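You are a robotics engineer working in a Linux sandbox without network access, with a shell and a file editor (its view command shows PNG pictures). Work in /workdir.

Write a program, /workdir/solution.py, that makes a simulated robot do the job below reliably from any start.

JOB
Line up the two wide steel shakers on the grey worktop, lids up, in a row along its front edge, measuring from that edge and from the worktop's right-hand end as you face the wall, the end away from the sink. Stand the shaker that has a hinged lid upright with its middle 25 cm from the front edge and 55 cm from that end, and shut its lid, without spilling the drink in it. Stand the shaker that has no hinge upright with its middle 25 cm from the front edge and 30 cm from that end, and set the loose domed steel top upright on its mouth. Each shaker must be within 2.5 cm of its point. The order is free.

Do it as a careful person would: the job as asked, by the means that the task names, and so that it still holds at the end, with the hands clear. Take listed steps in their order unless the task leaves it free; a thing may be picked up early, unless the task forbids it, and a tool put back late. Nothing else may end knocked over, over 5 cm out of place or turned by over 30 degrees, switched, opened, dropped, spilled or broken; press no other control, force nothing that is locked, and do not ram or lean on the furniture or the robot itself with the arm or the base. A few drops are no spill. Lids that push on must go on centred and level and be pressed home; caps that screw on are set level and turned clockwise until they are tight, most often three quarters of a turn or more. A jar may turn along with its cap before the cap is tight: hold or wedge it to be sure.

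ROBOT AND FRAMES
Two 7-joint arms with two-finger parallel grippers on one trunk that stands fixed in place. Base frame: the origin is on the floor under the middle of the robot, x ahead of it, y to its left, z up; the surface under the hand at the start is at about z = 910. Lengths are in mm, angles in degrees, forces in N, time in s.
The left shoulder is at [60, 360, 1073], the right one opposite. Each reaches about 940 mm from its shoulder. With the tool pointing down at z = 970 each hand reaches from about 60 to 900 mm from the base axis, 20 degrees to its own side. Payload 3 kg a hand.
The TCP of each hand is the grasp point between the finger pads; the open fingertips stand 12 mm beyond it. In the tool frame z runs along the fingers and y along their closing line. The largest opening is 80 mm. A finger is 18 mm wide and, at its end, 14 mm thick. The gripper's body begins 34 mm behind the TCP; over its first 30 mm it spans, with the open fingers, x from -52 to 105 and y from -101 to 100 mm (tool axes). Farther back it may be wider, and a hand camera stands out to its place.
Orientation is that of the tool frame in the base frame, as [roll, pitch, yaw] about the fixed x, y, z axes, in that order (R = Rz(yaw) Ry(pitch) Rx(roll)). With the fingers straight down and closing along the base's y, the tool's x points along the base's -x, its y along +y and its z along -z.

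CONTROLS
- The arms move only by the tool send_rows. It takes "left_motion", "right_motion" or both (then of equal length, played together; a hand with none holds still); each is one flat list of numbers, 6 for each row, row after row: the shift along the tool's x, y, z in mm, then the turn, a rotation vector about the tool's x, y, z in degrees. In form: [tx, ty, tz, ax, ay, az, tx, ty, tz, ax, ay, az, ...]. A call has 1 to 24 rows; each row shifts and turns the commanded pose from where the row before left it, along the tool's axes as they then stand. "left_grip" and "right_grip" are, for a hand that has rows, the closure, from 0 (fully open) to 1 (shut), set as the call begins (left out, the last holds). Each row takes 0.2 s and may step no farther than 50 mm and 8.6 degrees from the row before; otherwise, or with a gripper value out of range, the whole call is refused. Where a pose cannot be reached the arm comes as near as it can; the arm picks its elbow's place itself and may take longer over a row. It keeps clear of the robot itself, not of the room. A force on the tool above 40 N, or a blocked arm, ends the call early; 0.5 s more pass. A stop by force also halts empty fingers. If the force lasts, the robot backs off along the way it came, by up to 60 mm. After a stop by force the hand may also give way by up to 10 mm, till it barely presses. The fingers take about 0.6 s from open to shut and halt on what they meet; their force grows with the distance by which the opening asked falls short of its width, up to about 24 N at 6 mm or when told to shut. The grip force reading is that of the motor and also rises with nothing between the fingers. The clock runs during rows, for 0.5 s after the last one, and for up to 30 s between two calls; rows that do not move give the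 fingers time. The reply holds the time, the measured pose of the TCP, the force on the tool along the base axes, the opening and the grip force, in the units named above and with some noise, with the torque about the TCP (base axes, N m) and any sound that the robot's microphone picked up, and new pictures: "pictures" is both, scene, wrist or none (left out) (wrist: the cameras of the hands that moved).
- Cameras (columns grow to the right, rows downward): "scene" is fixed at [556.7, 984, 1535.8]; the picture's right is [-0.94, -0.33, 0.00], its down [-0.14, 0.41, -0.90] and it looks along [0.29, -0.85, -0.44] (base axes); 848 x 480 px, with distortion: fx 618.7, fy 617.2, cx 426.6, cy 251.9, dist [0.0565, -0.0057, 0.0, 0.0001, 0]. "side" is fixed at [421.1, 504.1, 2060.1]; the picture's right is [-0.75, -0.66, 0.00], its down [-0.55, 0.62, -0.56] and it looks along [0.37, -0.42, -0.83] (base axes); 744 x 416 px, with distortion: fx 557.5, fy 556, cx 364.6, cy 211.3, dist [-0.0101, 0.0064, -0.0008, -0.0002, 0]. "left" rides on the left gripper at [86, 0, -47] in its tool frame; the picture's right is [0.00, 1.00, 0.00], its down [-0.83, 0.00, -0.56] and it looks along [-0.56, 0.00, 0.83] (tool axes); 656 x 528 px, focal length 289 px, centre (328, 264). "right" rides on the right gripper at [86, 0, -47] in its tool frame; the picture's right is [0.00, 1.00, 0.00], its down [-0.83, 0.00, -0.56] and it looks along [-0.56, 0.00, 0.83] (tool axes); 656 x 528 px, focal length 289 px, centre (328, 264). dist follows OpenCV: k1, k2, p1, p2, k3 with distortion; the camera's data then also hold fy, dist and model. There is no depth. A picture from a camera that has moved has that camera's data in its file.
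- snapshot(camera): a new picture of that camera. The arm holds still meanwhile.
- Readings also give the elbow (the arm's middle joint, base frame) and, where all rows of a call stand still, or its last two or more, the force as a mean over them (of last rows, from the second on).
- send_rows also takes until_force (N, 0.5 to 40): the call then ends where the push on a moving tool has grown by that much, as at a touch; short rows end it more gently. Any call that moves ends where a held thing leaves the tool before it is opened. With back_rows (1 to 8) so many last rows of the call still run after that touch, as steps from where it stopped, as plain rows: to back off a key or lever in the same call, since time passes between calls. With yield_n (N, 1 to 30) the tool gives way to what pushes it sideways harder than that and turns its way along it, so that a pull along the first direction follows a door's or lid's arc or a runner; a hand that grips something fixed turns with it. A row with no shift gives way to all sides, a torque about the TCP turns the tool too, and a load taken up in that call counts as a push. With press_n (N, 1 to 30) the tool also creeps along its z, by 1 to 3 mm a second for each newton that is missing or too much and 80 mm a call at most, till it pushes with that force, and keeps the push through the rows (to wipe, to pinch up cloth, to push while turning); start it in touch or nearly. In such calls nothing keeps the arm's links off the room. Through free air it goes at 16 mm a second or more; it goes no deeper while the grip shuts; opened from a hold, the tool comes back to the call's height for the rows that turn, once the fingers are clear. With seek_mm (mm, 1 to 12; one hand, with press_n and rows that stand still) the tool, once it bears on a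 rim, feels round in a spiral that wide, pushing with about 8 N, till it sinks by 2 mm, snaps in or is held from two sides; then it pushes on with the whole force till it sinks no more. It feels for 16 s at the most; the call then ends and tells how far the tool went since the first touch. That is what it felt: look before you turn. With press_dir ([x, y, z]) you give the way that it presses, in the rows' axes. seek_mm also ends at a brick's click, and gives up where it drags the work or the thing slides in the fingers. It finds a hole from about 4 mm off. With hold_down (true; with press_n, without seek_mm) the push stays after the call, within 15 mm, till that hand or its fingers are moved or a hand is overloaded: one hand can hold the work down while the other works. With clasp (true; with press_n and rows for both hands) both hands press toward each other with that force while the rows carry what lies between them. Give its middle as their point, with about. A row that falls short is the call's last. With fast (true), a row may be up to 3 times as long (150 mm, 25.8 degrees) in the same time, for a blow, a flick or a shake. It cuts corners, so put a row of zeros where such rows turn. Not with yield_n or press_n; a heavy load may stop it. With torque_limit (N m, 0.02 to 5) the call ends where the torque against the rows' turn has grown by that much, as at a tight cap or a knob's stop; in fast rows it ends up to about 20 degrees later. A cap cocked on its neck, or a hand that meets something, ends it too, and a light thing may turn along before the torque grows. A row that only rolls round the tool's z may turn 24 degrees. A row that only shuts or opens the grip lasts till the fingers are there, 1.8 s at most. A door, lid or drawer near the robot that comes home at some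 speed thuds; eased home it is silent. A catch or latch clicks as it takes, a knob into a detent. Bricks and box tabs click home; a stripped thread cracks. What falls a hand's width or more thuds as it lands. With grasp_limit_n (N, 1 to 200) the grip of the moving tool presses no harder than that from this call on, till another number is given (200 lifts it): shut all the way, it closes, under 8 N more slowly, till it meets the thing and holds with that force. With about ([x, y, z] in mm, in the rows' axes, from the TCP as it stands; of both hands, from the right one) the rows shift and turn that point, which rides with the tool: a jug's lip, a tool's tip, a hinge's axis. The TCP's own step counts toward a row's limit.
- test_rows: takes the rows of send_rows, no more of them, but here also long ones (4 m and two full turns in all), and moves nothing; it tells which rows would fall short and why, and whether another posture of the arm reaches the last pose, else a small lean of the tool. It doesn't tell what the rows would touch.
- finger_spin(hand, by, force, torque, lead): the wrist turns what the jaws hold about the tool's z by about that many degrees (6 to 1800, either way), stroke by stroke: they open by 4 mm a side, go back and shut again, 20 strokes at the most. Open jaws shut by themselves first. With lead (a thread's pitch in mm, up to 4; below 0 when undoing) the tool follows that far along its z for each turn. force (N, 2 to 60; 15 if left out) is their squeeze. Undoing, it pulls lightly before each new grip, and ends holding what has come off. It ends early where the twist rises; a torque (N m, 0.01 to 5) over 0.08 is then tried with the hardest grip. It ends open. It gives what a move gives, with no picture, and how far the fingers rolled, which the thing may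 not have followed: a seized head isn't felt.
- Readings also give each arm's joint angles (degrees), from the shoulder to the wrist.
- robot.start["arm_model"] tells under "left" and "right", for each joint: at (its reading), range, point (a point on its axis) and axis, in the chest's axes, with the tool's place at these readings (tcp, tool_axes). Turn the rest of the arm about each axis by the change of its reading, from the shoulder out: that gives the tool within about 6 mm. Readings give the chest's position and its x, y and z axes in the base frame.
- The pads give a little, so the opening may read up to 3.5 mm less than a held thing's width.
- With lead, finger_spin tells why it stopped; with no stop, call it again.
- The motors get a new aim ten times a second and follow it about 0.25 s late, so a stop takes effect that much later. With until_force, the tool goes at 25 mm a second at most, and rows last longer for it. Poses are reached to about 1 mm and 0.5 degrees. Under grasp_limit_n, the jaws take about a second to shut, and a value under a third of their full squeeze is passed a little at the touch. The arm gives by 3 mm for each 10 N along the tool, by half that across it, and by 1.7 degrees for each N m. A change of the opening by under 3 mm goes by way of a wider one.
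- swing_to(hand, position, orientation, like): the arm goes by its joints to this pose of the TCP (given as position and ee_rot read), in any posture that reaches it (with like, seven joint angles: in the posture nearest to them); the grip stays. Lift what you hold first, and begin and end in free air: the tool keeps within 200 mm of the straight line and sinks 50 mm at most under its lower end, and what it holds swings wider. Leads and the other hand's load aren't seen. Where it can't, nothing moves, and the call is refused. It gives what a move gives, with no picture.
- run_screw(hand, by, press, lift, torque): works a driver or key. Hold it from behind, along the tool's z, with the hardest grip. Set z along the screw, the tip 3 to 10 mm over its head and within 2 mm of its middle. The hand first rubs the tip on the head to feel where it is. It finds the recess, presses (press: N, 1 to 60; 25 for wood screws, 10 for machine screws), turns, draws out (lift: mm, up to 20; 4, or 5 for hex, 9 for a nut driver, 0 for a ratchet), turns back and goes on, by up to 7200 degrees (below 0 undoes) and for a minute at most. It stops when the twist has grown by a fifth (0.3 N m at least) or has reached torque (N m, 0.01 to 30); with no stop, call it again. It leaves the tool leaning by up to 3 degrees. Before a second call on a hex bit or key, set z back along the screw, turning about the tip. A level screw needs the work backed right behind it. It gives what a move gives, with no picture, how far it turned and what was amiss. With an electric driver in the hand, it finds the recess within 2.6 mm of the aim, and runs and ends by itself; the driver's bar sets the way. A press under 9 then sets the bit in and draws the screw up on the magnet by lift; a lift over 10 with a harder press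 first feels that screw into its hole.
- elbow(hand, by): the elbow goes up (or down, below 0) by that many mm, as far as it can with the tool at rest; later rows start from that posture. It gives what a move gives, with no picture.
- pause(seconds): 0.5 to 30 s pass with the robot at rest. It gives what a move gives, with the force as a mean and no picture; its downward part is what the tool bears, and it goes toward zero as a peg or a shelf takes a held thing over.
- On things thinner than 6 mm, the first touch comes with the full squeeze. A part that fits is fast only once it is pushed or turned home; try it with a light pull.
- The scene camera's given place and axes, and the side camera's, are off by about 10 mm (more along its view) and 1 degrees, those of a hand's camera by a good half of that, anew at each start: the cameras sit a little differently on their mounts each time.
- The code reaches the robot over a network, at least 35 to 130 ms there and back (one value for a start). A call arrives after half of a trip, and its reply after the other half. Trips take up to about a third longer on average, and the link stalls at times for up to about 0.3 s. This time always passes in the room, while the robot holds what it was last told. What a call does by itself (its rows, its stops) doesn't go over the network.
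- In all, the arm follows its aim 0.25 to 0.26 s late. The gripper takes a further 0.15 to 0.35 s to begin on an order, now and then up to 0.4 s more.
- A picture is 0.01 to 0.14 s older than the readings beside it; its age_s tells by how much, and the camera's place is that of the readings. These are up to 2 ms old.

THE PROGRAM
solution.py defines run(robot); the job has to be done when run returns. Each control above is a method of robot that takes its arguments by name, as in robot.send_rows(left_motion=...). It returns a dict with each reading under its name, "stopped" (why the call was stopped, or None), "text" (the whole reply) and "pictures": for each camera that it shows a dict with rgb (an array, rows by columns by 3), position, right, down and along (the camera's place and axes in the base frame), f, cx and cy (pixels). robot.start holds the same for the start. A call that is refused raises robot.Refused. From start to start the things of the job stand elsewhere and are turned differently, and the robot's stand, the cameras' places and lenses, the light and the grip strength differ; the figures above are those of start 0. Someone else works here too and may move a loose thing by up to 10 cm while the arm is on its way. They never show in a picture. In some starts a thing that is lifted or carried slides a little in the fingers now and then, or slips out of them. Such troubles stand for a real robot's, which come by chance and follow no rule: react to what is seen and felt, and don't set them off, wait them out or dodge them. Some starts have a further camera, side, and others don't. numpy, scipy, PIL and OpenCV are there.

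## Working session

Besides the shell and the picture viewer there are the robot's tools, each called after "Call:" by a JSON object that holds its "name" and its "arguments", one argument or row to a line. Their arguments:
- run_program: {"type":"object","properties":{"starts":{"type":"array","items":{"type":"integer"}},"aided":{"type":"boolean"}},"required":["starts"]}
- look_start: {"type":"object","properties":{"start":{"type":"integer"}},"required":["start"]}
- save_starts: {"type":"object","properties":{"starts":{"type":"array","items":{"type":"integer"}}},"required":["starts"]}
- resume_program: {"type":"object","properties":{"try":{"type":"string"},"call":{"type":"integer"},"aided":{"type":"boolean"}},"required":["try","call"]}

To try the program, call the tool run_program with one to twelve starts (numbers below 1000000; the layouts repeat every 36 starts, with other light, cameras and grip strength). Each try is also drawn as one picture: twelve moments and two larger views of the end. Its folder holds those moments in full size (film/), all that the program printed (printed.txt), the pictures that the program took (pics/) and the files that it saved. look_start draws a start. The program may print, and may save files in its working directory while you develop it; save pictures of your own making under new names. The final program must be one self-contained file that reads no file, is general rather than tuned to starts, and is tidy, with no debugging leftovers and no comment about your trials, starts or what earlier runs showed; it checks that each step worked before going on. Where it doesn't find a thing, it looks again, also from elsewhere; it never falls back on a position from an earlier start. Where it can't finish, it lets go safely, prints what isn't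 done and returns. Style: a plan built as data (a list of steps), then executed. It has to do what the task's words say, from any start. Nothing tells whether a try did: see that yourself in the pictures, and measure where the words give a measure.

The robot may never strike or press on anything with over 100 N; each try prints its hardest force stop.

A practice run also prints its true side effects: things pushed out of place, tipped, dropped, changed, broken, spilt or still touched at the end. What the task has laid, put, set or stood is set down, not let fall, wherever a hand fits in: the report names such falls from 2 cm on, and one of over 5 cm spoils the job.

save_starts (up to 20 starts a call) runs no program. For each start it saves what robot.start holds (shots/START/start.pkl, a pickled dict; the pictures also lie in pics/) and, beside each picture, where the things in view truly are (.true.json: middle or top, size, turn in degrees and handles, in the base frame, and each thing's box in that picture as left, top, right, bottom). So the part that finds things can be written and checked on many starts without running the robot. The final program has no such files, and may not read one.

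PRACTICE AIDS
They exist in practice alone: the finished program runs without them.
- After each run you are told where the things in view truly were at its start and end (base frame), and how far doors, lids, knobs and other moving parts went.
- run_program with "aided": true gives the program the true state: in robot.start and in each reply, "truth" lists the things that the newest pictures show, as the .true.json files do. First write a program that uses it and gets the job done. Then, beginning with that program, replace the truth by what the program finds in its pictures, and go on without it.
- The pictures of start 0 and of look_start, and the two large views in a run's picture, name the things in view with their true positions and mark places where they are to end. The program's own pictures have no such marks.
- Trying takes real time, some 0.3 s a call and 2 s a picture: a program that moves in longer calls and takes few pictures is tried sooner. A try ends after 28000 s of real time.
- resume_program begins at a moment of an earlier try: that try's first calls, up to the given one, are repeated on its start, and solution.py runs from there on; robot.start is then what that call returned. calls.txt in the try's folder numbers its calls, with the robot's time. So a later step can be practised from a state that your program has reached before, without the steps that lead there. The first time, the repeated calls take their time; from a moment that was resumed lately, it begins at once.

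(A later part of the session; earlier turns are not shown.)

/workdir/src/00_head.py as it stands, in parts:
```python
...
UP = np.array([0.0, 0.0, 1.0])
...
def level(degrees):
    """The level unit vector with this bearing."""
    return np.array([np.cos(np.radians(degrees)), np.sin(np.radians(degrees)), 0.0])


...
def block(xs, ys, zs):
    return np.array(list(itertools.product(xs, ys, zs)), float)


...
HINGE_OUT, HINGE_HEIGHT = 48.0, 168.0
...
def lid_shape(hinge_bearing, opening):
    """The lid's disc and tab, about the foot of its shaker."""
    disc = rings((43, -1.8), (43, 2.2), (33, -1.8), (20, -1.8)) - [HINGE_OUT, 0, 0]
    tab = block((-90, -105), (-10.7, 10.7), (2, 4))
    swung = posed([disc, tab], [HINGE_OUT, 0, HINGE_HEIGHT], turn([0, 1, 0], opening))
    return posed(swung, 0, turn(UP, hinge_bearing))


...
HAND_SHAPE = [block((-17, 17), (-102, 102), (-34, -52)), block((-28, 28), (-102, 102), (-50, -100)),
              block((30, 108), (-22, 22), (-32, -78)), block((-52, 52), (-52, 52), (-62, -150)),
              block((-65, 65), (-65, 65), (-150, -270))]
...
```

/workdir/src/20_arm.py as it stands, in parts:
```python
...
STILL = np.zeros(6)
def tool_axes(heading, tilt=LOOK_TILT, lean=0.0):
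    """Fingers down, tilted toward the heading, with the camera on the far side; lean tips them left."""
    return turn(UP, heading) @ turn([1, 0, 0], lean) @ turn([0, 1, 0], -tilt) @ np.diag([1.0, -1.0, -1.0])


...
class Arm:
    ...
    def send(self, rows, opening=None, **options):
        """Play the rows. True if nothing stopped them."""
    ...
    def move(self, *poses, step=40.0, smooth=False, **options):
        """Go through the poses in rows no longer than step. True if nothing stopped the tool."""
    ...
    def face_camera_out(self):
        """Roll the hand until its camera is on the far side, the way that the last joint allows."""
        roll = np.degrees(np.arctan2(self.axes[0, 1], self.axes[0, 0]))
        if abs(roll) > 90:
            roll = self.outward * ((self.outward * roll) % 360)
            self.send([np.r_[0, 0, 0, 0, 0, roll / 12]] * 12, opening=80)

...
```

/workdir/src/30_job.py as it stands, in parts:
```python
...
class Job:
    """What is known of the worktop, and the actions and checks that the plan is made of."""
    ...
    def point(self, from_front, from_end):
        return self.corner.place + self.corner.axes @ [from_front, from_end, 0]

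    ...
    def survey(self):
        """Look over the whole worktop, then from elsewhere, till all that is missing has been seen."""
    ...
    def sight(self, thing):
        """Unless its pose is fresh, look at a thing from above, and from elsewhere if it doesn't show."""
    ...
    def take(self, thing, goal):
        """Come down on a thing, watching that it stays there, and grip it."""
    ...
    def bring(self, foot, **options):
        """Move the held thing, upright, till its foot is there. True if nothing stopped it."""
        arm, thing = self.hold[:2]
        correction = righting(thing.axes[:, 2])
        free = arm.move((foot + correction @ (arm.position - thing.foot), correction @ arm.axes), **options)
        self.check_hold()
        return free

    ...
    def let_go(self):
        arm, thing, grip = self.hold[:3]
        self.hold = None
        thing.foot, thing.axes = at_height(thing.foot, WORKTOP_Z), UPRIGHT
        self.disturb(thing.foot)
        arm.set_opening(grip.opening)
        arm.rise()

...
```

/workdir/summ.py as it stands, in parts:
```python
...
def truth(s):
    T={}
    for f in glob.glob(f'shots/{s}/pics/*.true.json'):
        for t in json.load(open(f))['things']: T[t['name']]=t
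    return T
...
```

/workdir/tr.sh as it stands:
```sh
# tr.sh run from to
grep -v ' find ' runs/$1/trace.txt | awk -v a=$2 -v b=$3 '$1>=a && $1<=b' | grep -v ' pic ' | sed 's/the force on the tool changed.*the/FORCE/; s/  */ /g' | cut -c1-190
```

```bash
cd /workdir; cat mk.sh; ls dev; sh tr.sh 012_start40 105 150 | cut -c1-170; grep spot runs/012_*/trace.txt | grep hinged | cut -c1-200; cat summ.py | head -30
```

```text
cd /workdir; cat src/0* src/1* src/2* src/3* $1 > solution.py; python3 -c "import ast;ast.parse(open('solution.py').read())"; date
base.py
e1.py
e2.py
e3.py
e4.py
e5.py
e6.py
e7.py
wrap.py
 105.5 move l 8 [794.4, 14.1, 1073.2] [-174. -41. 21.] F [0.3, 0.9, 0.9] T [0.03, -0.01, -0.04] w 5.1 stopped in row 2 (left hand): FORCE c 
 107.6 set_opening l 5 [794.3, 14.1, 1073.1] [-174. -41. 21.] F [-0.2, 0.0, 0.4] T [-0.03, 0.0, 0.01] w 33.9 
 109.9 move l 8 [778.4, 21.2, 1219.4] [-174. -41. 21.] F [-0.3, -0.5, -0.1] T [0.0, -0.02, 0.0] w 33.9 
 111.6 move l 5 [732.6, 50.4, 1220.1] [-180. -34. 0.] F [0.1, -0.1, 0.7] T [0.03, -0.01, 0.02] w 79.8 
 111.6 follow True hinged shaker [782.6 63.2 910. ] slant 0.0 ERR [-0.4 -0.8 -0.5] true tilt 0 lid [ 90. 114.] true 120.0
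 111.6 follow_lid True hinged shaker [782.6 63.2 910. ] slant 0.0 ERR [-0.4 -0.8 -0.5] true tilt 0 lid [ 88.5 118. ] true 120.0 False
 111.6 choose_grip head 22 tilt 34 off [ 17.4 -37.2 149. ]
 115.9 move l 5 [771.1, 39.2, 1220.2] [-175. -34. 22.] F [0.2, 0.1, -0.3] T [0.05, -0.01, 0.01] w 33.8 
 118.4 move l 3 [780.5, 36.0, 1179.0] [-175. -34. 22.] F [-0.1, 0.0, -0.4] T [-0.03, -0.01, 0.0] w 33.8 
 118.4 follow True hinged shaker [781.7 64. 910. ] slant 0.0 ERR [-1.3 0. -0.5] true tilt 0 lid [ 88.5 118. ] true 120.0
 121.0 move l 3 [790.8, 30.0, 1138.9] [-175. -34. 22.] F [0.5, -0.2, -0.4] T [0.01, 0.02, 0.02] w 33.8 
 121.0 follow True hinged shaker [782.4 63.7 910. ] slant 0.0 ERR [-0.6 -0.3 -0.5] true tilt 0 lid [ 88.5 118. ] true 120.0
 123.8 move l 3 [800.7, 25.8, 1099.0] [-175. -34. 22.] F [0.4, -0.9, -0.3] T [0.0, 0.02, 0.03] w 33.8 
 123.8 follow True hinged shaker [782.5 63.7 910. ] slant 0.0 ERR [-0.5 -0.3 -0.5] true tilt 0 lid [ 88.5 118. ] true 120.0
 126.4 move l 6 [799.2, 27.0, 1059.2] [-175. -34. 22.] F [0.4, -0.3, -0.7] T [0.0, 0.01, -0.03] w 33.8 
 128.4 set_opening l 5 [799.1, 27.1, 1059.4] [-175. -34. 22.] F [-1.1, 1.1, -0.3] T [0.01, -0.02, 0.03] w 4.7 
 129.6 move l 3 [799.8, 26.9, 1068.6] [-176. -34. 23.] F [0.0, 0.7, -3.0] T [-0.17, -0.03, 0.01] w 4.6 
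 130.8 move l 3 [794.5, 15.3, 1069.1] [-175. -34. 22.] F [-0.1, 0.6, -3.5] T [-0.13, -0.06, 0.01] w 4.6 
 132.4 move l 7 [794.8, 15.3, 1059.5] [-175. -34. 22.] F [-0.3, 0.3, -3.5] T [-0.13, -0.02, -0.01] w 4.6 stopped in row 5 (left hand): FORCE c 
 134.4 set_opening l 5 [794.1, 14.7, 1059.6] [-175. -34. 22.] F [-0.2, -1.2, -0.4] T [-0.02, 0.0, 0.03] w 33.6 
 136.6 move l 8 [766.8, 29.3, 1220.6] [-175. -34. 22.] F [0.3, 0.5, 0.0] T [-0.03, -0.02, 0.0] w 33.6 
 138.2 move l 5 [732.5, 52.8, 1220.3] [-180. -34. -0.] F [-0.1, -0.6, 0.1] T [0.0, 0.04, -0.02] w 79.9 
 138.2 follow True hinged shaker [779.8 50.5 910. ] slant 0.0 ERR [-0.2 -0.5 -0.5] true tilt 0 lid [ 88.5 118. ] true 119.8
 138.2 follow_lid True hinged shaker [779.8 50.5 910. ] slant 0.0 ERR [-0.2 -0.5 -0.5] true tilt 0 lid [ 87. 118.] true 119.8 False
 140.8 move l 5 [786.7, 175.1, 1219.6] [180. -34. -23.] F [0.0, -0.1, 0.3] T [-0.03, -0.01, -0.02] w 0.0 
 144.7 move l 8 [786.2, 176.3, 1143.8] [-180. -34. -23.] F [1.2, 0.9, -0.5] T [0.0, -0.03, -0.02] w 0.0 stopped in row 7 (left hand): FORCE c 
 144.7 PRINT shut the hinged lid: the left hand was stopped in row 7 (left hand): FORCE tool got
 146.3 move l 5 [785.5, 177.0, 1220.4] [-180. -34. -23.] F [-0.1, -0.1, 0.6] T [-0.01, 0.0, 0.02] w 0.0 
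 148.1 move l 5 [735.2, 50.6, 1221.2] [180. -34. 0.] F [-0.3, 0.2, -1.0] T [-0.02, 0.0, -0.02] w 79.4 
 148.1 follow True hinged shaker [779.9 50.3 910. ] slant 0.0 ERR [-0.1 -0.7 -0.5] true tilt 0 lid [ 87. 118.] true 119.5
 148.1 follow_lid True hinged shaker [779.9 50.3 910. ] slant 0.0 ERR [-0.1 -0.7 -0.5] true tilt 0 lid [ 87. 118.] true 119.5 False
runs/012_start1/trace.txt:  23.9 spot hinged shaker [872. 204. 910.] slant 0.0 ERR [-3.   4.  -0.5] true tilt 0 corner [ 530. -498.  910.] 0.78 0.0
runs/012_start16/trace.txt:  23.4 spot hinged shaker [931.9 258.6 910. ] slant 0.0 ERR [-4.1  2.6 -0.5] true tilt 0 corner [ 529.9 -447.4  910. ] 0.78 0.5
runs/012_start16/trace.txt: 122.8 spot hinged shaker None corner [ 529.9 -447.4  910. ] 0.78 0.5
runs/012_start16/trace.txt: 144.8 spot hinged shaker None corner [ 529.9 -447.4  910. ] 0.78 0.5
runs/012_start16/trace.txt: 162.7 spot hinged shaker None corner [ 529.9 -447.4  910. ] 0.78 0.5
runs/012_start16/trace.txt: 185.3 spot hinged shaker None corner [ 529.9 -447.4  910. ] 0.78 0.5
runs/012_start16/trace.txt: 202.5 spot hinged shaker None corner [ 529.9 -447.4  910. ] 0.78 0.5
runs/012_start16/trace.txt: 225.0 spot hinged shaker None corner [ 529.9 -447.4  910. ] 0.78 0.5
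runs/012_start16/trace.txt: 243.2 spot hinged shaker None corner [ 529.9 -447.4  910. ] 0.78 0.5
runs/012_start16/trace.txt: 265.6 spot hinged shaker None corner [ 529.9 -447.4  910. ] 0.78 0.5
runs/012_start16/trace.txt: 282.8 spot hinged shaker None corner [ 529.9 -447.4  910. ] 0.78 0.5
runs/012_start16/trace.txt: 304.4 spot hinged shaker None corner [ 529.9 -447.4  910. ] 0.78 0.5
runs/012_start16/trace.txt: 322.8 spot hinged shaker None corner [ 529.9 -447.4  910. ] 0.78 0.5
runs/012_start16/trace.txt: 343.4 spot hinged shaker None corner [ 529.9 -447.4  910. ] 0.78 0.5
runs/012_start16/trace.txt: 361.2 spot hinged shaker None corner [ 529.9 -447.4  910. ] 0.78 0.5
runs/012_start16/trace.txt: 383.4 spot hinged shaker None corner [ 529.9 -447.4  910. ] 0.78 0.5
runs/012_start19/trace.txt:  22.1 spot hinged shaker [938.8 149.  910. ] slant 0.0 ERR [ 0.8 -1.  -0.5] true tilt 0 corner [ 576.8 -549.   910. ] 0.76 0.5
runs/012_start30/trace.txt:  23.3 spot hinged shaker [928.8 161.  910. ] slant 0.0 ERR [-1.2  4.  -0.5] true tilt 0 corner [ 578.8 -545.   910. ] 0.75 0.5
runs/012_start4/trace.txt:  23.0 spot hinged shaker [860.3 204.6 910. ] slant 0.0 ERR [-1.7  4.6 -0.5] true tilt 0 corner [ 526.3 -493.4  910. ] 0.78 0.5
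runs/012_start40/trace.txt:  22.9 spot hinged shaker [858. 204. 910.] slant 0.0 ERR [-4.   4.  -0.5] true tilt 0 corner [ 528. -498.  910.] 0.79 0.0
runs/012_start41/trace.txt:  21.6 spot hinged shaker [876. 268. 910.] slant 0.0 ERR [-4.  -1.  -0.5] true tilt 0 corner [ 578. -450.  910.] 0.73 0.0
runs/012_start5/trace.txt:  23.6 spot hinged shaker [880. 276. 910.] slant 0.0 ERR [ 0.   7.  -0.5] true tilt 0 corner [ 578. -450.  910.] 0.75 0.0
import json,glob,pickle,sys,os
def truth(s):
    T={}
    for f in glob.glob(f'shots/{s}/pics/*.true.json'):
        for t in json.load(open(f))['things']: T[t['name']]=t
    return T
if __name__=='__main__':
  for s in sorted(int(x) for x in os.listdir('shots')):
    T=truth(s)
    st=pickle.load(open(f'shots/{s}/start.pkl','rb'))
    w=T['right back bar worktop']['top']
    def r(n): 
        c=T[n]['centre']; return (int(c[0]),int(c[1])),(int(c[0]-w[0]+308),int(c[1]-w[1]+517))
    print(s,len(st['pictures']),w[:2],T['right back bar worktop']['yaw'],'H',r('steel shaker'),T['steel shaker']['yaw'],T['shaker lid']['now'],'C',r('cocktail shaker'),'T',r('shaker top'))
```

```bash
cd /workdir; sh tr.sh 012_start40 75 106 | cut -c1-170; sh tr.sh 012_start40 148 170 | cut -c1-170; python3 summ.py; python3 - <<'E'
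import pickle
from summ import truth
print(truth(4)['right back bar worktop'])
E
```

```text
 75.4 move r 6 [733.7, -198.3, 1219.7] [180. -34. 0.] F [0.3, 0.6, 0.7] T [0.0, 0.01, 0.02] w 79.7 
 75.4 follow True plain shaker [ 780.1 -193.9 910. ] slant 0.0 ERR [0.1 0.1 0. ] true tilt 0
 77.8 move r 8 [560.0, -401.1, 1269.3] [-180. -34. 0.] F [0.4, 0.3, -0.2] T [0.03, -0.02, 0.0] w 79.7 
 80.5 move l 10 [811.8, 204.6, 1219.9] [180. -34. -0.] F [0.2, 0.5, 1.1] T [0.0, 0.0, -0.04] w 79.8 
 80.5 follow True hinged shaker [861.8 199.7 910. ] slant 0.0 ERR [-0.2 -0.3 -0.5] true tilt 0
 80.5 follow_lid True hinged shaker [861.8 199.7 910. ] slant 0.0 ERR [-0.2 -0.3 -0.5] true tilt 0 lid [ 90. 114.] true 115.2 False
 80.5 choose_grip head 22 tilt 41 off [ 17.4 -37.2 152.4]
 86.6 move l 5 [858.1, 167.3, 1218.7] [-175. -41. 22.] F [0.0, 0.4, -0.2] T [0.05, -0.03, 0.0] w 34.3 
 88.9 move l 3 [863.4, 166.0, 1179.1] [-174. -41. 21.] F [-0.3, 0.5, -0.6] T [-0.01, 0.01, -0.01] w 34.3 
 88.9 follow True hinged shaker [861.8 200. 910. ] slant 0.0 ERR [-0.2 0. -0.5] true tilt 0 lid [ 90. 114.] true 115.2
 91.6 move l 3 [871.0, 164.4, 1139.9] [-175. -41. 22.] F [0.2, 0.5, -0.6] T [0.02, -0.03, 0.04] w 34.3 
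 91.6 follow True hinged shaker [862.2 200.2 910. ] slant 0.0 ERR [ 0.2 0.2 -0.5] true tilt 0 lid [ 90. 114.] true 115.2
 94.2 move l 3 [879.6, 162.3, 1098.8] [-175. -41. 22.] F [-0.3, 0.2, 0.4] T [0.01, -0.03, 0.0] w 34.3 
 94.2 follow True hinged shaker [861.8 199.9 910. ] slant 0.0 ERR [-0.2 -0.1 -0.5] true tilt 0 lid [ 90. 114.] true 115.2
 96.7 move l 6 [878.2, 162.7, 1062.8] [-174. -41. 21.] F [0.8, 0.8, -1.1] T [-0.03, 0.0, -0.03] w 34.3 
 98.9 set_opening l 5 [878.2, 162.6, 1062.8] [-174. -41. 21.] F [0.4, -0.5, 0.2] T [-0.09, -0.06, 0.02] w 4.6 
 100.1 move l 3 [879.1, 162.8, 1072.4] [-175. -41. 21.] F [0.6, 0.0, -2.5] T [-0.14, -0.06, 0.01] w 4.6 
 104.5 move l 19 [794.6, 15.0, 1073.1] [-174. -41. 21.] F [0.5, 0.4, 1.4] T [0.06, 0.03, -0.04] w 5.2 
 105.5 move l 8 [794.4, 14.1, 1073.2] [-174. -41. 21.] F [0.3, 0.9, 0.9] T [0.03, -0.01, -0.04] w 5.1 stopped in row 2 (left hand): FORCE c 
 148.1 move l 5 [735.2, 50.6, 1221.2] [180. -34. 0.] F [-0.3, 0.2, -1.0] T [-0.02, 0.0, -0.02] w 79.4 
 148.1 follow True hinged shaker [779.9 50.3 910. ] slant 0.0 ERR [-0.1 -0.7 -0.5] true tilt 0 lid [ 87. 118.] true 119.5
 148.1 follow_lid True hinged shaker [779.9 50.3 910. ] slant 0.0 ERR [-0.1 -0.7 -0.5] true tilt 0 lid [ 87. 118.] true 119.5 False
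 150.7 move l 5 [786.7, 175.3, 1219.5] [180. -34. -23.] F [0.7, 0.0, 0.4] T [0.02, -0.01, 0.0] w 0.1 
 155.2 move l 8 [787.3, 175.4, 1126.7] [180. -34. -23.] F [-0.4, 0.5, 0.4] T [0.0, 0.0, 0.01] w 0.1 
 155.2 follow True hinged shaker [780.2 50.6 910. ] slant 0.0 ERR [ 0.2 -0.4 -0.5] true tilt 0 lid [ 87. 118.] true 119.5
 159.8 move l 19 [777.9, 21.0, 1111.4] [-180. -34. -23.] F [0.3, -0.1, 0.9] T [0.01, 0.0, 0.02] w 0.1 
 162.5 move l 17 [779.0, 24.0, 1100.6] [-180. -34. -23.] F [0.2, -0.3, 0.9] T [0.03, -0.02, -0.02] w 0.1 stopped in row 10 (left hand): FORCE ['thud']
 164.4 move l 7 [778.8, 24.5, 1218.7] [180. -34. -23.] F [0.3, 0.1, 0.8] T [0.01, -0.03, 0.02] w 0.1 
 165.8 move l 4 [735.6, 50.9, 1221.4] [-180. -34. -0.] F [-0.1, 0.0, -0.3] T [0.03, 0.03, 0.04] w 80.0 
 165.8 follow True hinged shaker [780.3 50.8 910. ] slant 0.0 ERR [-0.7 -0.2 -0.5] true tilt 0 lid [87. 0.] true -0.0
 165.8 follow_lid True hinged shaker [780.3 50.8 910. ] slant 0.0 ERR [-0.7 -0.2 -0.5] true tilt 0 lid [87. 0.] true -0.0 True
0 4 [838.0, -33.0] -90.0 H ((867, 150), (337, 700)) 0.0 115.2 C ((717, -120), (187, 430)) T ((763, -369), (233, 181))
1 4 [838.0, 17.0] -90.0 H ((875, 200), (345, 700)) 0.0 115.2 C ((729, -86), (199, 414)) T ((738, -345), (208, 155))
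2 4 [888.0, -33.0] -90.0 H ((901, 149), (321, 699)) -12.0 115.2 C ((802, -112), (222, 438)) T ((849, -397), (269, 153))
3 4 [838.0, 67.0] -90.0 H ((927, 250), (397, 700)) 0.0 115.2 C ((837, -25), (307, 425)) T ((855, -302), (325, 148))
4 4 [838.0, 17.0] -90.0 H ((862, 200), (332, 700)) 0.0 115.2 C ((747, -74), (217, 426)) T ((746, -361), (216, 139))
5 4 [888.0, 67.0] -90.0 H ((880, 269), (300, 719)) 0.0 115.2 C ((808, -18), (228, 432)) T ((804, -280), (224, 170))
6 4 [838.0, -33.0] -90.0 H ((904, 143), (374, 693)) 1.0 115.2 C ((816, -135), (286, 415)) T ((816, -370), (286, 180))
7 4 [838.0, 17.0] -90.0 H ((881, 181), (351, 681)) -1.0 115.2 C ((779, -88), (249, 412)) T ((786, -335), (256, 165))
8 4 [838.0, 17.0] -90.0 H ((811, 200), (281, 700)) 0.0 115.2 C ((715, -88), (185, 412)) T ((762, -309), (232, 191))
9 4 [888.0, 17.0] -90.0 H ((926, 200), (346, 700)) 0.0 115.2 C ((845, -76), (265, 424)) T ((876, -357), (296, 143))
10 4 [838.0, 17.0] -90.0 H ((828, 196), (298, 696)) 9.0 115.2 C ((740, -57), (210, 443)) T ((769, -316), (239, 184))
11 4 [838.0, 67.0] -90.0 H ((882, 250), (352, 700)) 0.0 115.2 C ((732, -20), (202, 430)) T ((761, -269), (231, 181))
12 4 [888.0, 67.0] -90.0 H ((943, 250), (363, 700)) 0.0 115.2 C ((830, -32), (250, 418)) T ((885, -310), (305, 140))
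13 4 [838.0, 17.0] -90.0 H ((886, 200), (356, 700)) 0.0 115.2 C ((755, -68), (225, 432)) T ((750, -317), (220, 183))
14 4 [888.0, 17.0] -90.0 H ((902, 200), (322, 700)) 0.0 115.2 C ((820, -89), (240, 411)) T ((841, -320), (261, 180))
15 4 [888.0, 67.0] -90.0 H ((936, 250), (356, 700)) 0.0 115.2 C ((844, -39), (264, 411)) T ((823, -269), (243, 181))
16 4 [838.0, 67.0] -90.0 H ((936, 256), (406, 706)) 16.0 115.2 C ((770, -20), (240, 430)) T ((797, -261), (267, 189))
17 4 [838.0, 17.0] -90.0 H ((897, 205), (367, 705)) -6.0 115.2 C ((819, -70), (289, 430)) T ((831, -319), (301, 181))
18 4 [838.0, 67.0] -90.0 H ((883, 265), (353, 715)) 11.0 115.2 C ((736, -20), (206, 430)) T ((778, -281), (248, 169))
19 4 [888.0, -33.0] -90.0 H ((938, 150), (358, 700)) 0.0 115.2 C ((839, -133), (259, 417)) T ((835, -382), (255, 168))
20 4 [838.0, 17.0] -90.0 H ((862, 200), (332, 700)) 0.0 115.2 C ((770, -85), (240, 415)) T ((729, -331), (199, 169))
21 4 [888.0, 67.0] -90.0 H ((922, 250), (342, 700)) 0.0 115.2 C ((758, -37), (178, 413)) T ((802, -300), (222, 150))
22 4 [838.0, -33.0] -90.0 H ((881, 150), (351, 700)) 0.0 115.2 C ((741, -119), (211, 431)) T ((761, -400), (231, 150))
23 4 [838.0, 17.0] -90.0 H ((915, 203), (385, 703)) 4.0 115.2 C ((768, -86), (238, 414)) T ((788, -348), (258, 152))
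24 4 [838.0, 67.0] -90.0 H ((884, 250), (354, 700)) 0.0 115.2 C ((719, -32), (189, 418)) T ((761, -288), (231, 162))
25 4 [838.0, 17.0] -90.0 H ((890, 200), (360, 700)) 0.0 115.2 C ((767, -68), (237, 432)) T ((776, -321), (246, 179))
26 4 [838.0, 17.0] -90.0 H ((897, 200), (367, 700)) 0.0 115.2 C ((801, -63), (271, 437)) T ((848, -358), (318, 142))
27 4 [838.0, -33.0] -90.0 H ((860, 150), (330, 700)) 0.0 115.2 C ((770, -130), (240, 420)) T ((757, -371), (227, 179))
28 4 [838.0, 17.0] -90.0 H ((854, 200), (324, 700)) 0.0 115.2 C ((761, -62), (231, 438)) T ((734, -350), (204, 150))
29 4 [838.0, 67.0] -90.0 H ((899, 250), (369, 700)) 0.0 115.2 C ((769, -30), (239, 420)) T ((771, -289), (241, 161))
30 4 [888.0, -33.0] -90.0 H ((930, 157), (350, 707)) 14.0 115.2 C ((795, -138), (215, 412)) T ((814, -361), (234, 189))
31 4 [838.0, -33.0] -90.0 H ((878, 150), (348, 700)) 0.0 115.2 C ((744, -111), (214, 439)) T ((747, -376), (217, 174))
32 4 [838.0, 67.0] -90.0 H ((898, 250), (368, 700)) 0.0 115.2 C ((748, -20), (218, 430)) T ((769, -263), (239, 187))
33 4 [838.0, 17.0] -90.0 H ((859, 192), (329, 692)) -8.0 115.2 C ((758, -85), (228, 415)) T ((792, -343), (262, 157))
34 4 [838.0, 67.0] -90.0 H ((900, 252), (370, 702)) -2.0 115.2 C ((797, -18), (267, 432)) T ((823, -267), (293, 183))
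35 4 [838.0, 17.0] -90.0 H ((892, 200), (362, 700)) 0.0 115.2 C ((803, -72), (273, 428)) T ((785, -309), (255, 191))
36 4 [838.0, -33.0] -90.0 H ((867, 150), (337, 700)) 0.0 115.2 C ((717, -120), (187, 430)) T ((763, -369), (233, 181))
37 4 [838.0, 17.0] -90.0 H ((875, 200), (345, 700)) 0.0 115.2 C ((729, -86), (199, 414)) T ((738, -345), (208, 155))
38 4 [888.0, -33.0] -90.0 H ((901, 149), (321, 699)) -12.0 115.2 C ((802, -112), (222, 438)) T ((849, -397), (269, 153))
39 4 [838.0, 67.0] -90.0 H ((927, 250), (397, 700)) 0.0 115.2 C ((837, -25), (307, 425)) T ((855, -302), (325, 148))
{'name': 'right back bar worktop', 'top': [838.0, 17.0, 910.0], 'size': [1027.0, 596.0], 'yaw': -90.0}
```

```bash
cd /workdir; for s in 19 30 41 1 5; do echo == $s; grep -E 'choose_grip|PRINT' runs/012_start$s/trace.txt | head -8 | cut -c1-150;  grep -E '^ *[0-9.]+ +(move|set_opening) l' runs/012_start$s/trace.txt | awk '{for(i=1;i<=NF;i++) if($i=="w" && $(i+1)>1 && $(i+1)<14) print}' | sed 's/the force on the tool changed.*the/FORCE/; s/  */ /g' | cut -c1-170; done
```

```text
== 19
  42.4 choose_grip head 8 tilt 27 off [  6.8 -38.6 126. ]
  75.8 choose_grip head -1 tilt 55 off [  3.6 -40.9 161.2]
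 127.1 choose_grip head 20 tilt 41 off [ 0.  0. 75.]
 91.7 set_opening l 5 [942.5, 109.3, 1070.1] [-173. -55. -1.] F [0.1, -0.2, -0.6] T [-0.09, 0.01, -0.01] w 5.4 
 92.9 move l 3 [941.7, 109.6, 1080.9] [-173. -55. -1.] F [0.0, -0.7, -3.9] T [-0.14, 0.0, 0.02] w 5.4 
 97.7 move l 21 [826.2, -38.0, 1080.6] [-173. -55. -1.] F [-0.3, 0.0, -3.3] T [-0.17, 0.02, 0.02] w 5.4 
 99.5 move l 8 [826.6, -38.0, 1070.1] [-173. -55. -1.] F [-0.5, -0.6, -2.1] T [-0.16, 0.0, -0.02] w 5.4 stopped in row 6 (left hand): FORCE c 
== 30
  40.3 choose_grip head 8 tilt 27 off [  6.8 -38.6 126. ]
  75.1 choose_grip head 8 tilt 62 off [ 10.6 -39.7 165.8]
 129.1 choose_grip head 20 tilt 34 off [ 0.  0. 75.]
 177.0 choose_grip head 0 tilt 34 off [-6.4  0.5 74.7]
 206.3 choose_grip head 0 tilt 34 off [-8.6 -5.  74.3]
 92.4 set_opening l 5 [940.4, 117.9, 1075.6] [-172. -62. 8.] F [0.1, -0.5, -0.7] T [-0.13, -0.06, -0.01] w 4.2 
 94.0 move l 4 [939.9, 118.1, 1085.3] [-171. -62. 7.] F [-0.3, 0.4, -3.3] T [-0.13, -0.05, -0.02] w 4.2 
 98.8 move l 21 [835.4, -32.9, 1084.6] [-171. -62. 7.] F [0.1, 0.2, -3.8] T [-0.17, -0.05, -0.01] w 4.2 
 100.6 move l 7 [835.2, -32.7, 1075.8] [-172. -62. 8.] F [0.5, -0.7, -3.2] T [-0.14, -0.03, 0.01] w 4.2 stopped in row 6 (left hand): FORCE c 
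== 41
  42.5 choose_grip head 12 tilt 27 off [ -6.8  38.6 126. ]
  77.8 choose_grip head 22 tilt 41 off [ 17.4 -37.2 152.4]
 130.9 choose_grip head 10 tilt 34 off [ 0.  0. 75.]
 95.9 set_opening l 5 [895.6, 231.1, 1062.3] [-175. -41. 22.] F [0.3, -0.6, 0.2] T [-0.14, -0.05, 0.03] w 4.3 
 97.0 move l 3 [895.5, 231.8, 1071.1] [-175. -41. 22.] F [0.7, -0.7, -3.7] T [-0.13, -0.03, 0.01] w 4.3 
 101.6 move l 20 [845.0, 62.2, 1071.5] [-175. -41. 21.] F [0.1, 0.2, -2.8] T [-0.15, -0.08, -0.02] w 4.3 
 103.3 move l 7 [845.4, 62.5, 1062.2] [-175. -42. 21.] F [0.7, 0.3, -2.0] T [-0.13, -0.1, 0.01] w 4.3 stopped in row 5 (left hand): FORCE c 
== 1
  43.9 choose_grip head 12 tilt 27 off [ -6.8  38.6 126. ]
  53.4 PRINT stand the plain shaker on its point: the plain shaker is no longer under the hand
  57.3 choose_grip head 12 tilt 27 off [ -6.8  38.6 126. ]
  95.8 choose_grip head 22 tilt 41 off [ 17.4 -37.2 152.4]
 150.8 choose_grip head 0 tilt 34 off [ 0.  0. 75.]
 197.9 choose_grip head 10 tilt 34 off [-8.2 -3.9 74.4]
 280.9 choose_grip head 0 tilt 34 off [ 0.  0. 75.]
 326.5 choose_grip head 10 tilt 34 off [-8.  -3.4 74.5]
 114.4 set_opening l 5 [891.9, 163.1, 1062.6] [-175. -41. 22.] F [0.0, 1.4, -0.1] T [0.04, -0.02, 0.02] w 4.7 
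 115.8 move l 4 [892.5, 161.9, 1071.8] [-175. -41. 21.] F [0.6, 0.2, -4.4] T [-0.16, -0.06, 0.02] w 4.7 
 120.5 move l 20 [797.3, 14.9, 1073.0] [-175. -41. 22.] F [0.4, 1.1, -4.3] T [-0.12, -0.04, 0.01] w 4.7 
 122.3 move l 8 [797.3, 13.9, 1062.6] [-175. -41. 22.] F [-1.0, 0.0, -2.7] T [-0.12, -0.05, 0.02] w 4.7 stopped in row 6 (left hand): FORCE c 
== 5
  44.4 choose_grip head 12 tilt 27 off [ -6.8  38.6 126. ]
  79.0 choose_grip head 22 tilt 41 off [ 17.4 -37.2 152.4]
 132.6 choose_grip head 10 tilt 34 off [ 0.  0. 75.]
 167.0 choose_grip head 10 tilt 34 off [-9.5 -5.1 74.2]
 212.7 choose_grip head 10 tilt 34 off [-9.1 -5.  74.3]
 238.4 choose_grip head 10 tilt 34 off [-7.7 -2.4 74.6]
 264.6 choose_grip head 10 tilt 34 off [-7.6 -2.2 74.6]
 290.7 choose_grip head 10 tilt 34 off [-7.6 -1.5 74.6]
 97.7 set_opening l 5 [897.9, 232.9, 1060.5] [-175. -41. 22.] F [-0.1, 0.4, 0.5] T [0.04, -0.01, -0.01] w 4.7 
 99.1 move l 4 [897.9, 233.8, 1071.0] [-175. -41. 22.] F [-0.3, -0.1, -3.1] T [-0.17, -0.05, 0.01] w 4.6 
 103.7 move l 20 [847.1, 61.8, 1069.6] [-175. -41. 22.] F [0.3, 0.1, -3.6] T [-0.14, -0.01, 0.0] w 4.6 
 105.4 move l 7 [846.0, 63.2, 1061.2] [-175. -41. 22.] F [0.7, 0.0, -2.3] T [-0.08, -0.03, -0.02] w 4.6 stopped in row 6 (left hand): FORCE c 
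```

```bash
cd /workdir; cat > dev/e8.py <<'E'

np.set_printoptions(precision=2, suppress=True, linewidth=200)
def run(robot):
    job = Job(robot)
    a=job.left
    a.face_camera_out(); job.right.face_camera_out()
    a.move((np.array([800,250,1250.]),tool_axes(20,41)))
    for thr in (0.5,0.8,1.0,1.3,1.6):
        out=[]
        for k in range(4):
            p=a.position; s=(-1)**k
            ok=a.move((np.array([800,250,1250.])+(k%2==0)*np.array([-60,-90,0.]),tool_axes(20,41)),step=5,until_force=thr)
            out.append('ok' if ok else round(float(np.linalg.norm(a.position-p))))
        print(thr,out)
    for n in (1,2,3,5):
        F=[]
        for k in range(8):
            t=a.reading['t']; a.send([STILL]*n); F.append(a.reading['left_wrist_force']+a.reading['left_ft_torque'])
        print(n,np.mean(F,0),np.std(F,0),a.reading['t']-t)
    print(a.reading['text']); print([k for k in a.reading])
    job.survey(); job.sight(job.hinged)
    H=job.hinged
    job.take(H,job.point(250,550))
    job.bring(H.foot+10*UP,step=5); print(a.position,a.reading['left_wrist_force'])
    ok=job.bring(H.foot+np.array([-60,-60,-14.]),step=5,until_force=2); print(ok,a.position,a.reading['left_wrist_force'],a.reading['left_ft_torque'])
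    job.let_go()
E
sh mk.sh dev/e8.py
```

```text
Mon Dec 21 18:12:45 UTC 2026
```

Call:
{"name": "run_program", "arguments": {
  "starts": [0],
  "aided": true
}}

```text
start 0: the program ran to its end; ended at 213 s after 82 calls; force stops 0; side effects: none; picture: runs/013_start0/film.png
truly, at the start (base frame, mm): steel shaker middle [867.0, 150.0, 993.0], turned 0.0 degrees; right back bar worktop top [838.0, -33.0, 910.0], turned -90.0 degrees; shaker lid middle [867.0, 221.0, 1122.0], turned to 115.2 degrees (shut 0.0, open 120.0); cocktail shaker middle [717.0, -120.0, 981.0], turned 0.0 degrees; shaker top middle [763.0, -369.0, 956.0], turned 17.0 degrees; liqueur bottle middle [964.0, -276.0, 1556.0], turned -101.0 degrees
truly, at the end (base frame, mm): steel shaker middle [826.0, 107.0, 993.0], turned -4.0 degrees; right back bar worktop top [838.0, -33.0, 910.0], turned -90.0 degrees; shaker lid middle [830.0, 178.0, 1122.0], turned to 115.6 degrees (shut 0.0, open 120.0); cocktail shaker middle [717.0, -120.0, 981.0], turned 0.0 degrees; shaker top middle [763.0, -369.0, 956.0], turned 17.0 degrees; spray bottle trigger middle [1047.0, 117.0, 1135.0], turned to -0.0 degrees (shut 0.0, open 20.0); spray bottle middle [1047.0, 80.0, 1045.0], turned -90.0 degrees; brandy bottle middle [975.0, 46.0, 1551.0], turned -92.0 degrees; brandy bottle middle [975.0, 154.0, 1551.0], turned -87.0 degrees; washing-up liquid middle [1067.0, 220.0, 1022.0], turned -90.0 degrees; liqueur bottle middle [967.0, -92.0, 1556.0], turned -104.0 degrees; dry gin bottle middle [971.0, 284.0, 1564.0], turned -102.0 degrees; liqueur bottle middle [966.0, -184.0, 1556.0], turned -81.0 degrees
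truly, parts that move: shaker lid turns from 0 (shut) to 120 (open) degrees: 115.2 at the start, 115.2 to 115.6 on the way, 115.6 at the end; spray bottle trigger turns from 0 (shut) to 20 (open) degrees: -0 at the start, -0 to -0 on the way, -0 at the end
0.5 ['ok', 'ok', 'ok', 'ok']
0.8 ['ok', 'ok', 'ok', 'ok']
1.0 ['ok', 'ok', 'ok', 'ok']
1.3 ['ok', 'ok', 'ok', 'ok']
1.6 ['ok', 'ok', 'ok', 'ok']
1 [ 0.27  0.3   0.1  -0.01 -0.    0.  ] [0.35 0.44 0.57 0.02 0.01 0.02] 0.7999999999999972
2 [-0.28  0.25 -0.   -0.    0.01 -0.  ] [0.58 0.51 0.47 0.02 0.01 0.02] 1.0
3 [ 0.04 -0.13  0.09  0.01  0.    0.01] [0.47 0.36 0.66 0.02 0.02 0.01] 1.299999999999983
5 [ 0.08 -0.29  0.19 -0.    0.01  0.01] [0.64 0.48 0.7  0.02 0.02 0.02] 1.6999999999999886
t: 150.5
left_position: [800.4, 248.3, 1251.0]
left_ee_rot: [180.0, -41.0, 20.1]
left_wrist_force: [0.0, 0.4, 1.4]
left_mean force: [0.04, 0.13, -0.1]
left_ft_torque: [0.01, 0.03, 0.02]
left_gripper_width: 79.9
left_gripper_force: 0.1
left_joint angles: [34.2, 17.6, -26.7, 84.7, -17.4, 44.8, -140.2]
left_elbow: [219.4, 295.1, 1353.9]
right_position: [566.6, -271.6, 1313.1]
right_ee_rot: [179.9, 0.0, -0.2]
right_wrist_force: [0.5, 1.1, 0.1]
right_mean force: [0.16, 0.08, 0.22]
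right_ft_torque: [-0.04, 0.0, -0.01]
right_gripper_width: 80.0
right_gripper_force: 0.0
right_joint angles: [11.6, -5.1, -1.6, 88.6, -0.2, 96.5, -169.8]
right_elbow: [114.5, -352.1, 1396.9]
left joints allow a turn about the tool's z of: [70.0, -290.0]
chest position: [-0.1, 0.0, 1073.0]
chest axes: [[1.0, 0.0, 0.0], [0.0, 1.0, 0.0], [0.0, 0.0, 1.0]]
['stopped', 'text', 't', 'left_position', 'left_ee_rot', 'left_wrist_force', 'left_mean force', 'left_ft_torque', 'left_gripper_width', 'left_gripper_force', 'left_joint angles', 'left_elbow', 'right_position', 'right_ee_rot', 'right_wrist_force', 'right_mean force', 'right_ft_torque', 'right_gripper_width', 'right_gripper_force', 'right_joint angles', 'right_elbow', "left joints allow a turn about the tool's z of", 'chest position', 'chest axes', 'truth', 'pictures']
[ 881.7  111.9 1075.9] [0.6, -0.4, -3.3]
False [ 837.4   68.2 1066.4] [-0.1, 0.9, -0.2] [-0.09, -0.09, 0.01]
```

```bash
cd /workdir; cat > t10.py <<'E'
from vt import *
def clr(pos,axes,pts):
    local=(pts-pos)@axes
    out=[]
    for boxes in (HAND_SHAPE,[block((-9,9),(-15,15),(12,-7)),block((-10,10),(-21,21),(-7,-15)),block((-11,11),(-26,26),(-15,-36))]):
        out.append(min(np.linalg.norm(local-np.clip(local,b.min(0),b.max(0)),axis=1).min() for b in boxes))
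    return out
def lidpts(h,o):
    disc,tab=lid_shape(h,o)
    w=np.random.default_rng(0).dirichlet(np.ones(8)*.15,400)
    return np.vstack([disc,tab,w@tab])
foot=np.zeros(3)
for hinge in (80,90,106):
  for dh in (110,120,130):
    axes=tool_axes(np.clip(hinge-dh,-45,40)); inward=-level(hinge)
    def behind(angle,radius=82.,off=16.):
        cos, sin = np.cos(np.radians(angle)), np.sin(np.radians(angle))
        across, up = radius * cos - off * sin - HINGE_OUT, radius * sin + off * cos + HINGE_HEIGHT
        return foot + across * inward + up * UP
    for o in (115,120):
        P=lidpts(hinge,o)
        r=[]
        for st in (behind(o+7,85,35),behind(o,88)-35*inward):
            r.append(np.min([clr(st+z*UP,axes,P) for z in range(0,90,3)],0))
        print(hinge,dh,o,r,[ (a,np.round(clr(behind(a,R),axes,lidpts(hinge,a-2)))) for a,R in ((o,82),(o,88),(90,82),(90,88))])
E
python3 t10.py
```

```text
80 110 115 [array([4.08, 2.27]), array([18.45, 14.08])] [(115, array([6., 0.])), (115, array([11.,  0.])), (90, array([12.,  0.])), (90, array([17.,  0.]))]
80 110 120 [array([1.38, 0.  ]), array([17.76, 12.28])] [(120, array([5., 0.])), (120, array([10.,  0.])), (90, array([12.,  0.])), (90, array([17.,  0.]))]
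80 120 115 [array([5.72, 4.2 ]), array([22.82, 15.93])] [(115, array([7., 0.])), (115, array([12.,  0.])), (90, array([14.,  0.])), (90, array([19.,  0.]))]
80 120 120 [array([1.56, 1.64]), array([21.89, 14.14])] [(120, array([6., 0.])), (120, array([11.,  0.])), (90, array([14.,  0.])), (90, array([19.,  0.]))]
80 130 115 [array([5.8 , 6.18]), array([25.16, 17.39])] [(115, array([8., 0.])), (115, array([13.,  0.])), (90, array([15.,  0.])), (90, array([20.,  0.]))]
80 130 120 [array([1.68, 3.7 ]), array([24.24, 15.62])] [(120, array([6., 0.])), (120, array([12.,  0.])), (90, array([15.,  0.])), (90, array([20.,  0.]))]
90 110 115 [array([4.08, 2.27]), array([18.45, 14.08])] [(115, array([6., 0.])), (115, array([11.,  0.])), (90, array([12.,  0.])), (90, array([17.,  0.]))]
90 110 120 [array([1.38, 0.  ]), array([17.76, 12.28])] [(120, array([5., 0.])), (120, array([10.,  0.])), (90, array([12.,  0.])), (90, array([17.,  0.]))]
90 120 115 [array([5.72, 4.2 ]), array([22.82, 15.93])] [(115, array([7., 0.])), (115, array([12.,  0.])), (90, array([14.,  0.])), (90, array([19.,  0.]))]
90 120 120 [array([1.56, 1.64]), array([21.89, 14.14])] [(120, array([6., 0.])), (120, array([11.,  0.])), (90, array([14.,  0.])), (90, array([19.,  0.]))]
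90 130 115 [array([6.24, 7.19]), array([27.61, 19.13])] [(115, array([8., 0.])), (115, array([14.,  0.])), (90, array([16.,  0.])), (90, array([21.,  0.]))]
90 130 120 [array([2.32, 3.71]), array([26.56, 17.31])] [(120, array([7., 0.])), (120, array([12.,  0.])), (90, array([16.,  0.])), (90, array([21.,  0.]))]
106 110 115 [array([4.08, 2.27]), array([18.45, 14.08])] [(115, array([6., 0.])), (115, array([11.,  0.])), (90, array([12.,  0.])), (90, array([17.,  0.]))]
106 110 120 [array([1.38, 0.  ]), array([17.76, 12.28])] [(120, array([5., 0.])), (120, array([10.,  0.])), (90, array([12.,  0.])), (90, array([17.,  0.]))]
106 120 115 [array([5.72, 4.2 ]), array([22.82, 15.93])] [(115, array([7., 0.])), (115, array([12.,  0.])), (90, array([14.,  0.])), (90, array([19.,  0.]))]
106 120 120 [array([1.56, 1.64]), array([21.89, 14.14])] [(120, array([6., 0.])), (120, array([11.,  0.])), (90, array([14.,  0.])), (90, array([19.,  0.]))]
106 130 115 [array([6.24, 7.19]), array([27.61, 19.13])] [(115, array([8., 0.])), (115, array([14.,  0.])), (90, array([16.,  0.])), (90, array([21.,  0.]))]
106 130 120 [array([2.32, 3.71]), array([26.56, 17.31])] [(120, array([7., 0.])), (120, array([12.,  0.])), (90, array([16.,  0.])), (90, array([21.,  0.]))]
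```

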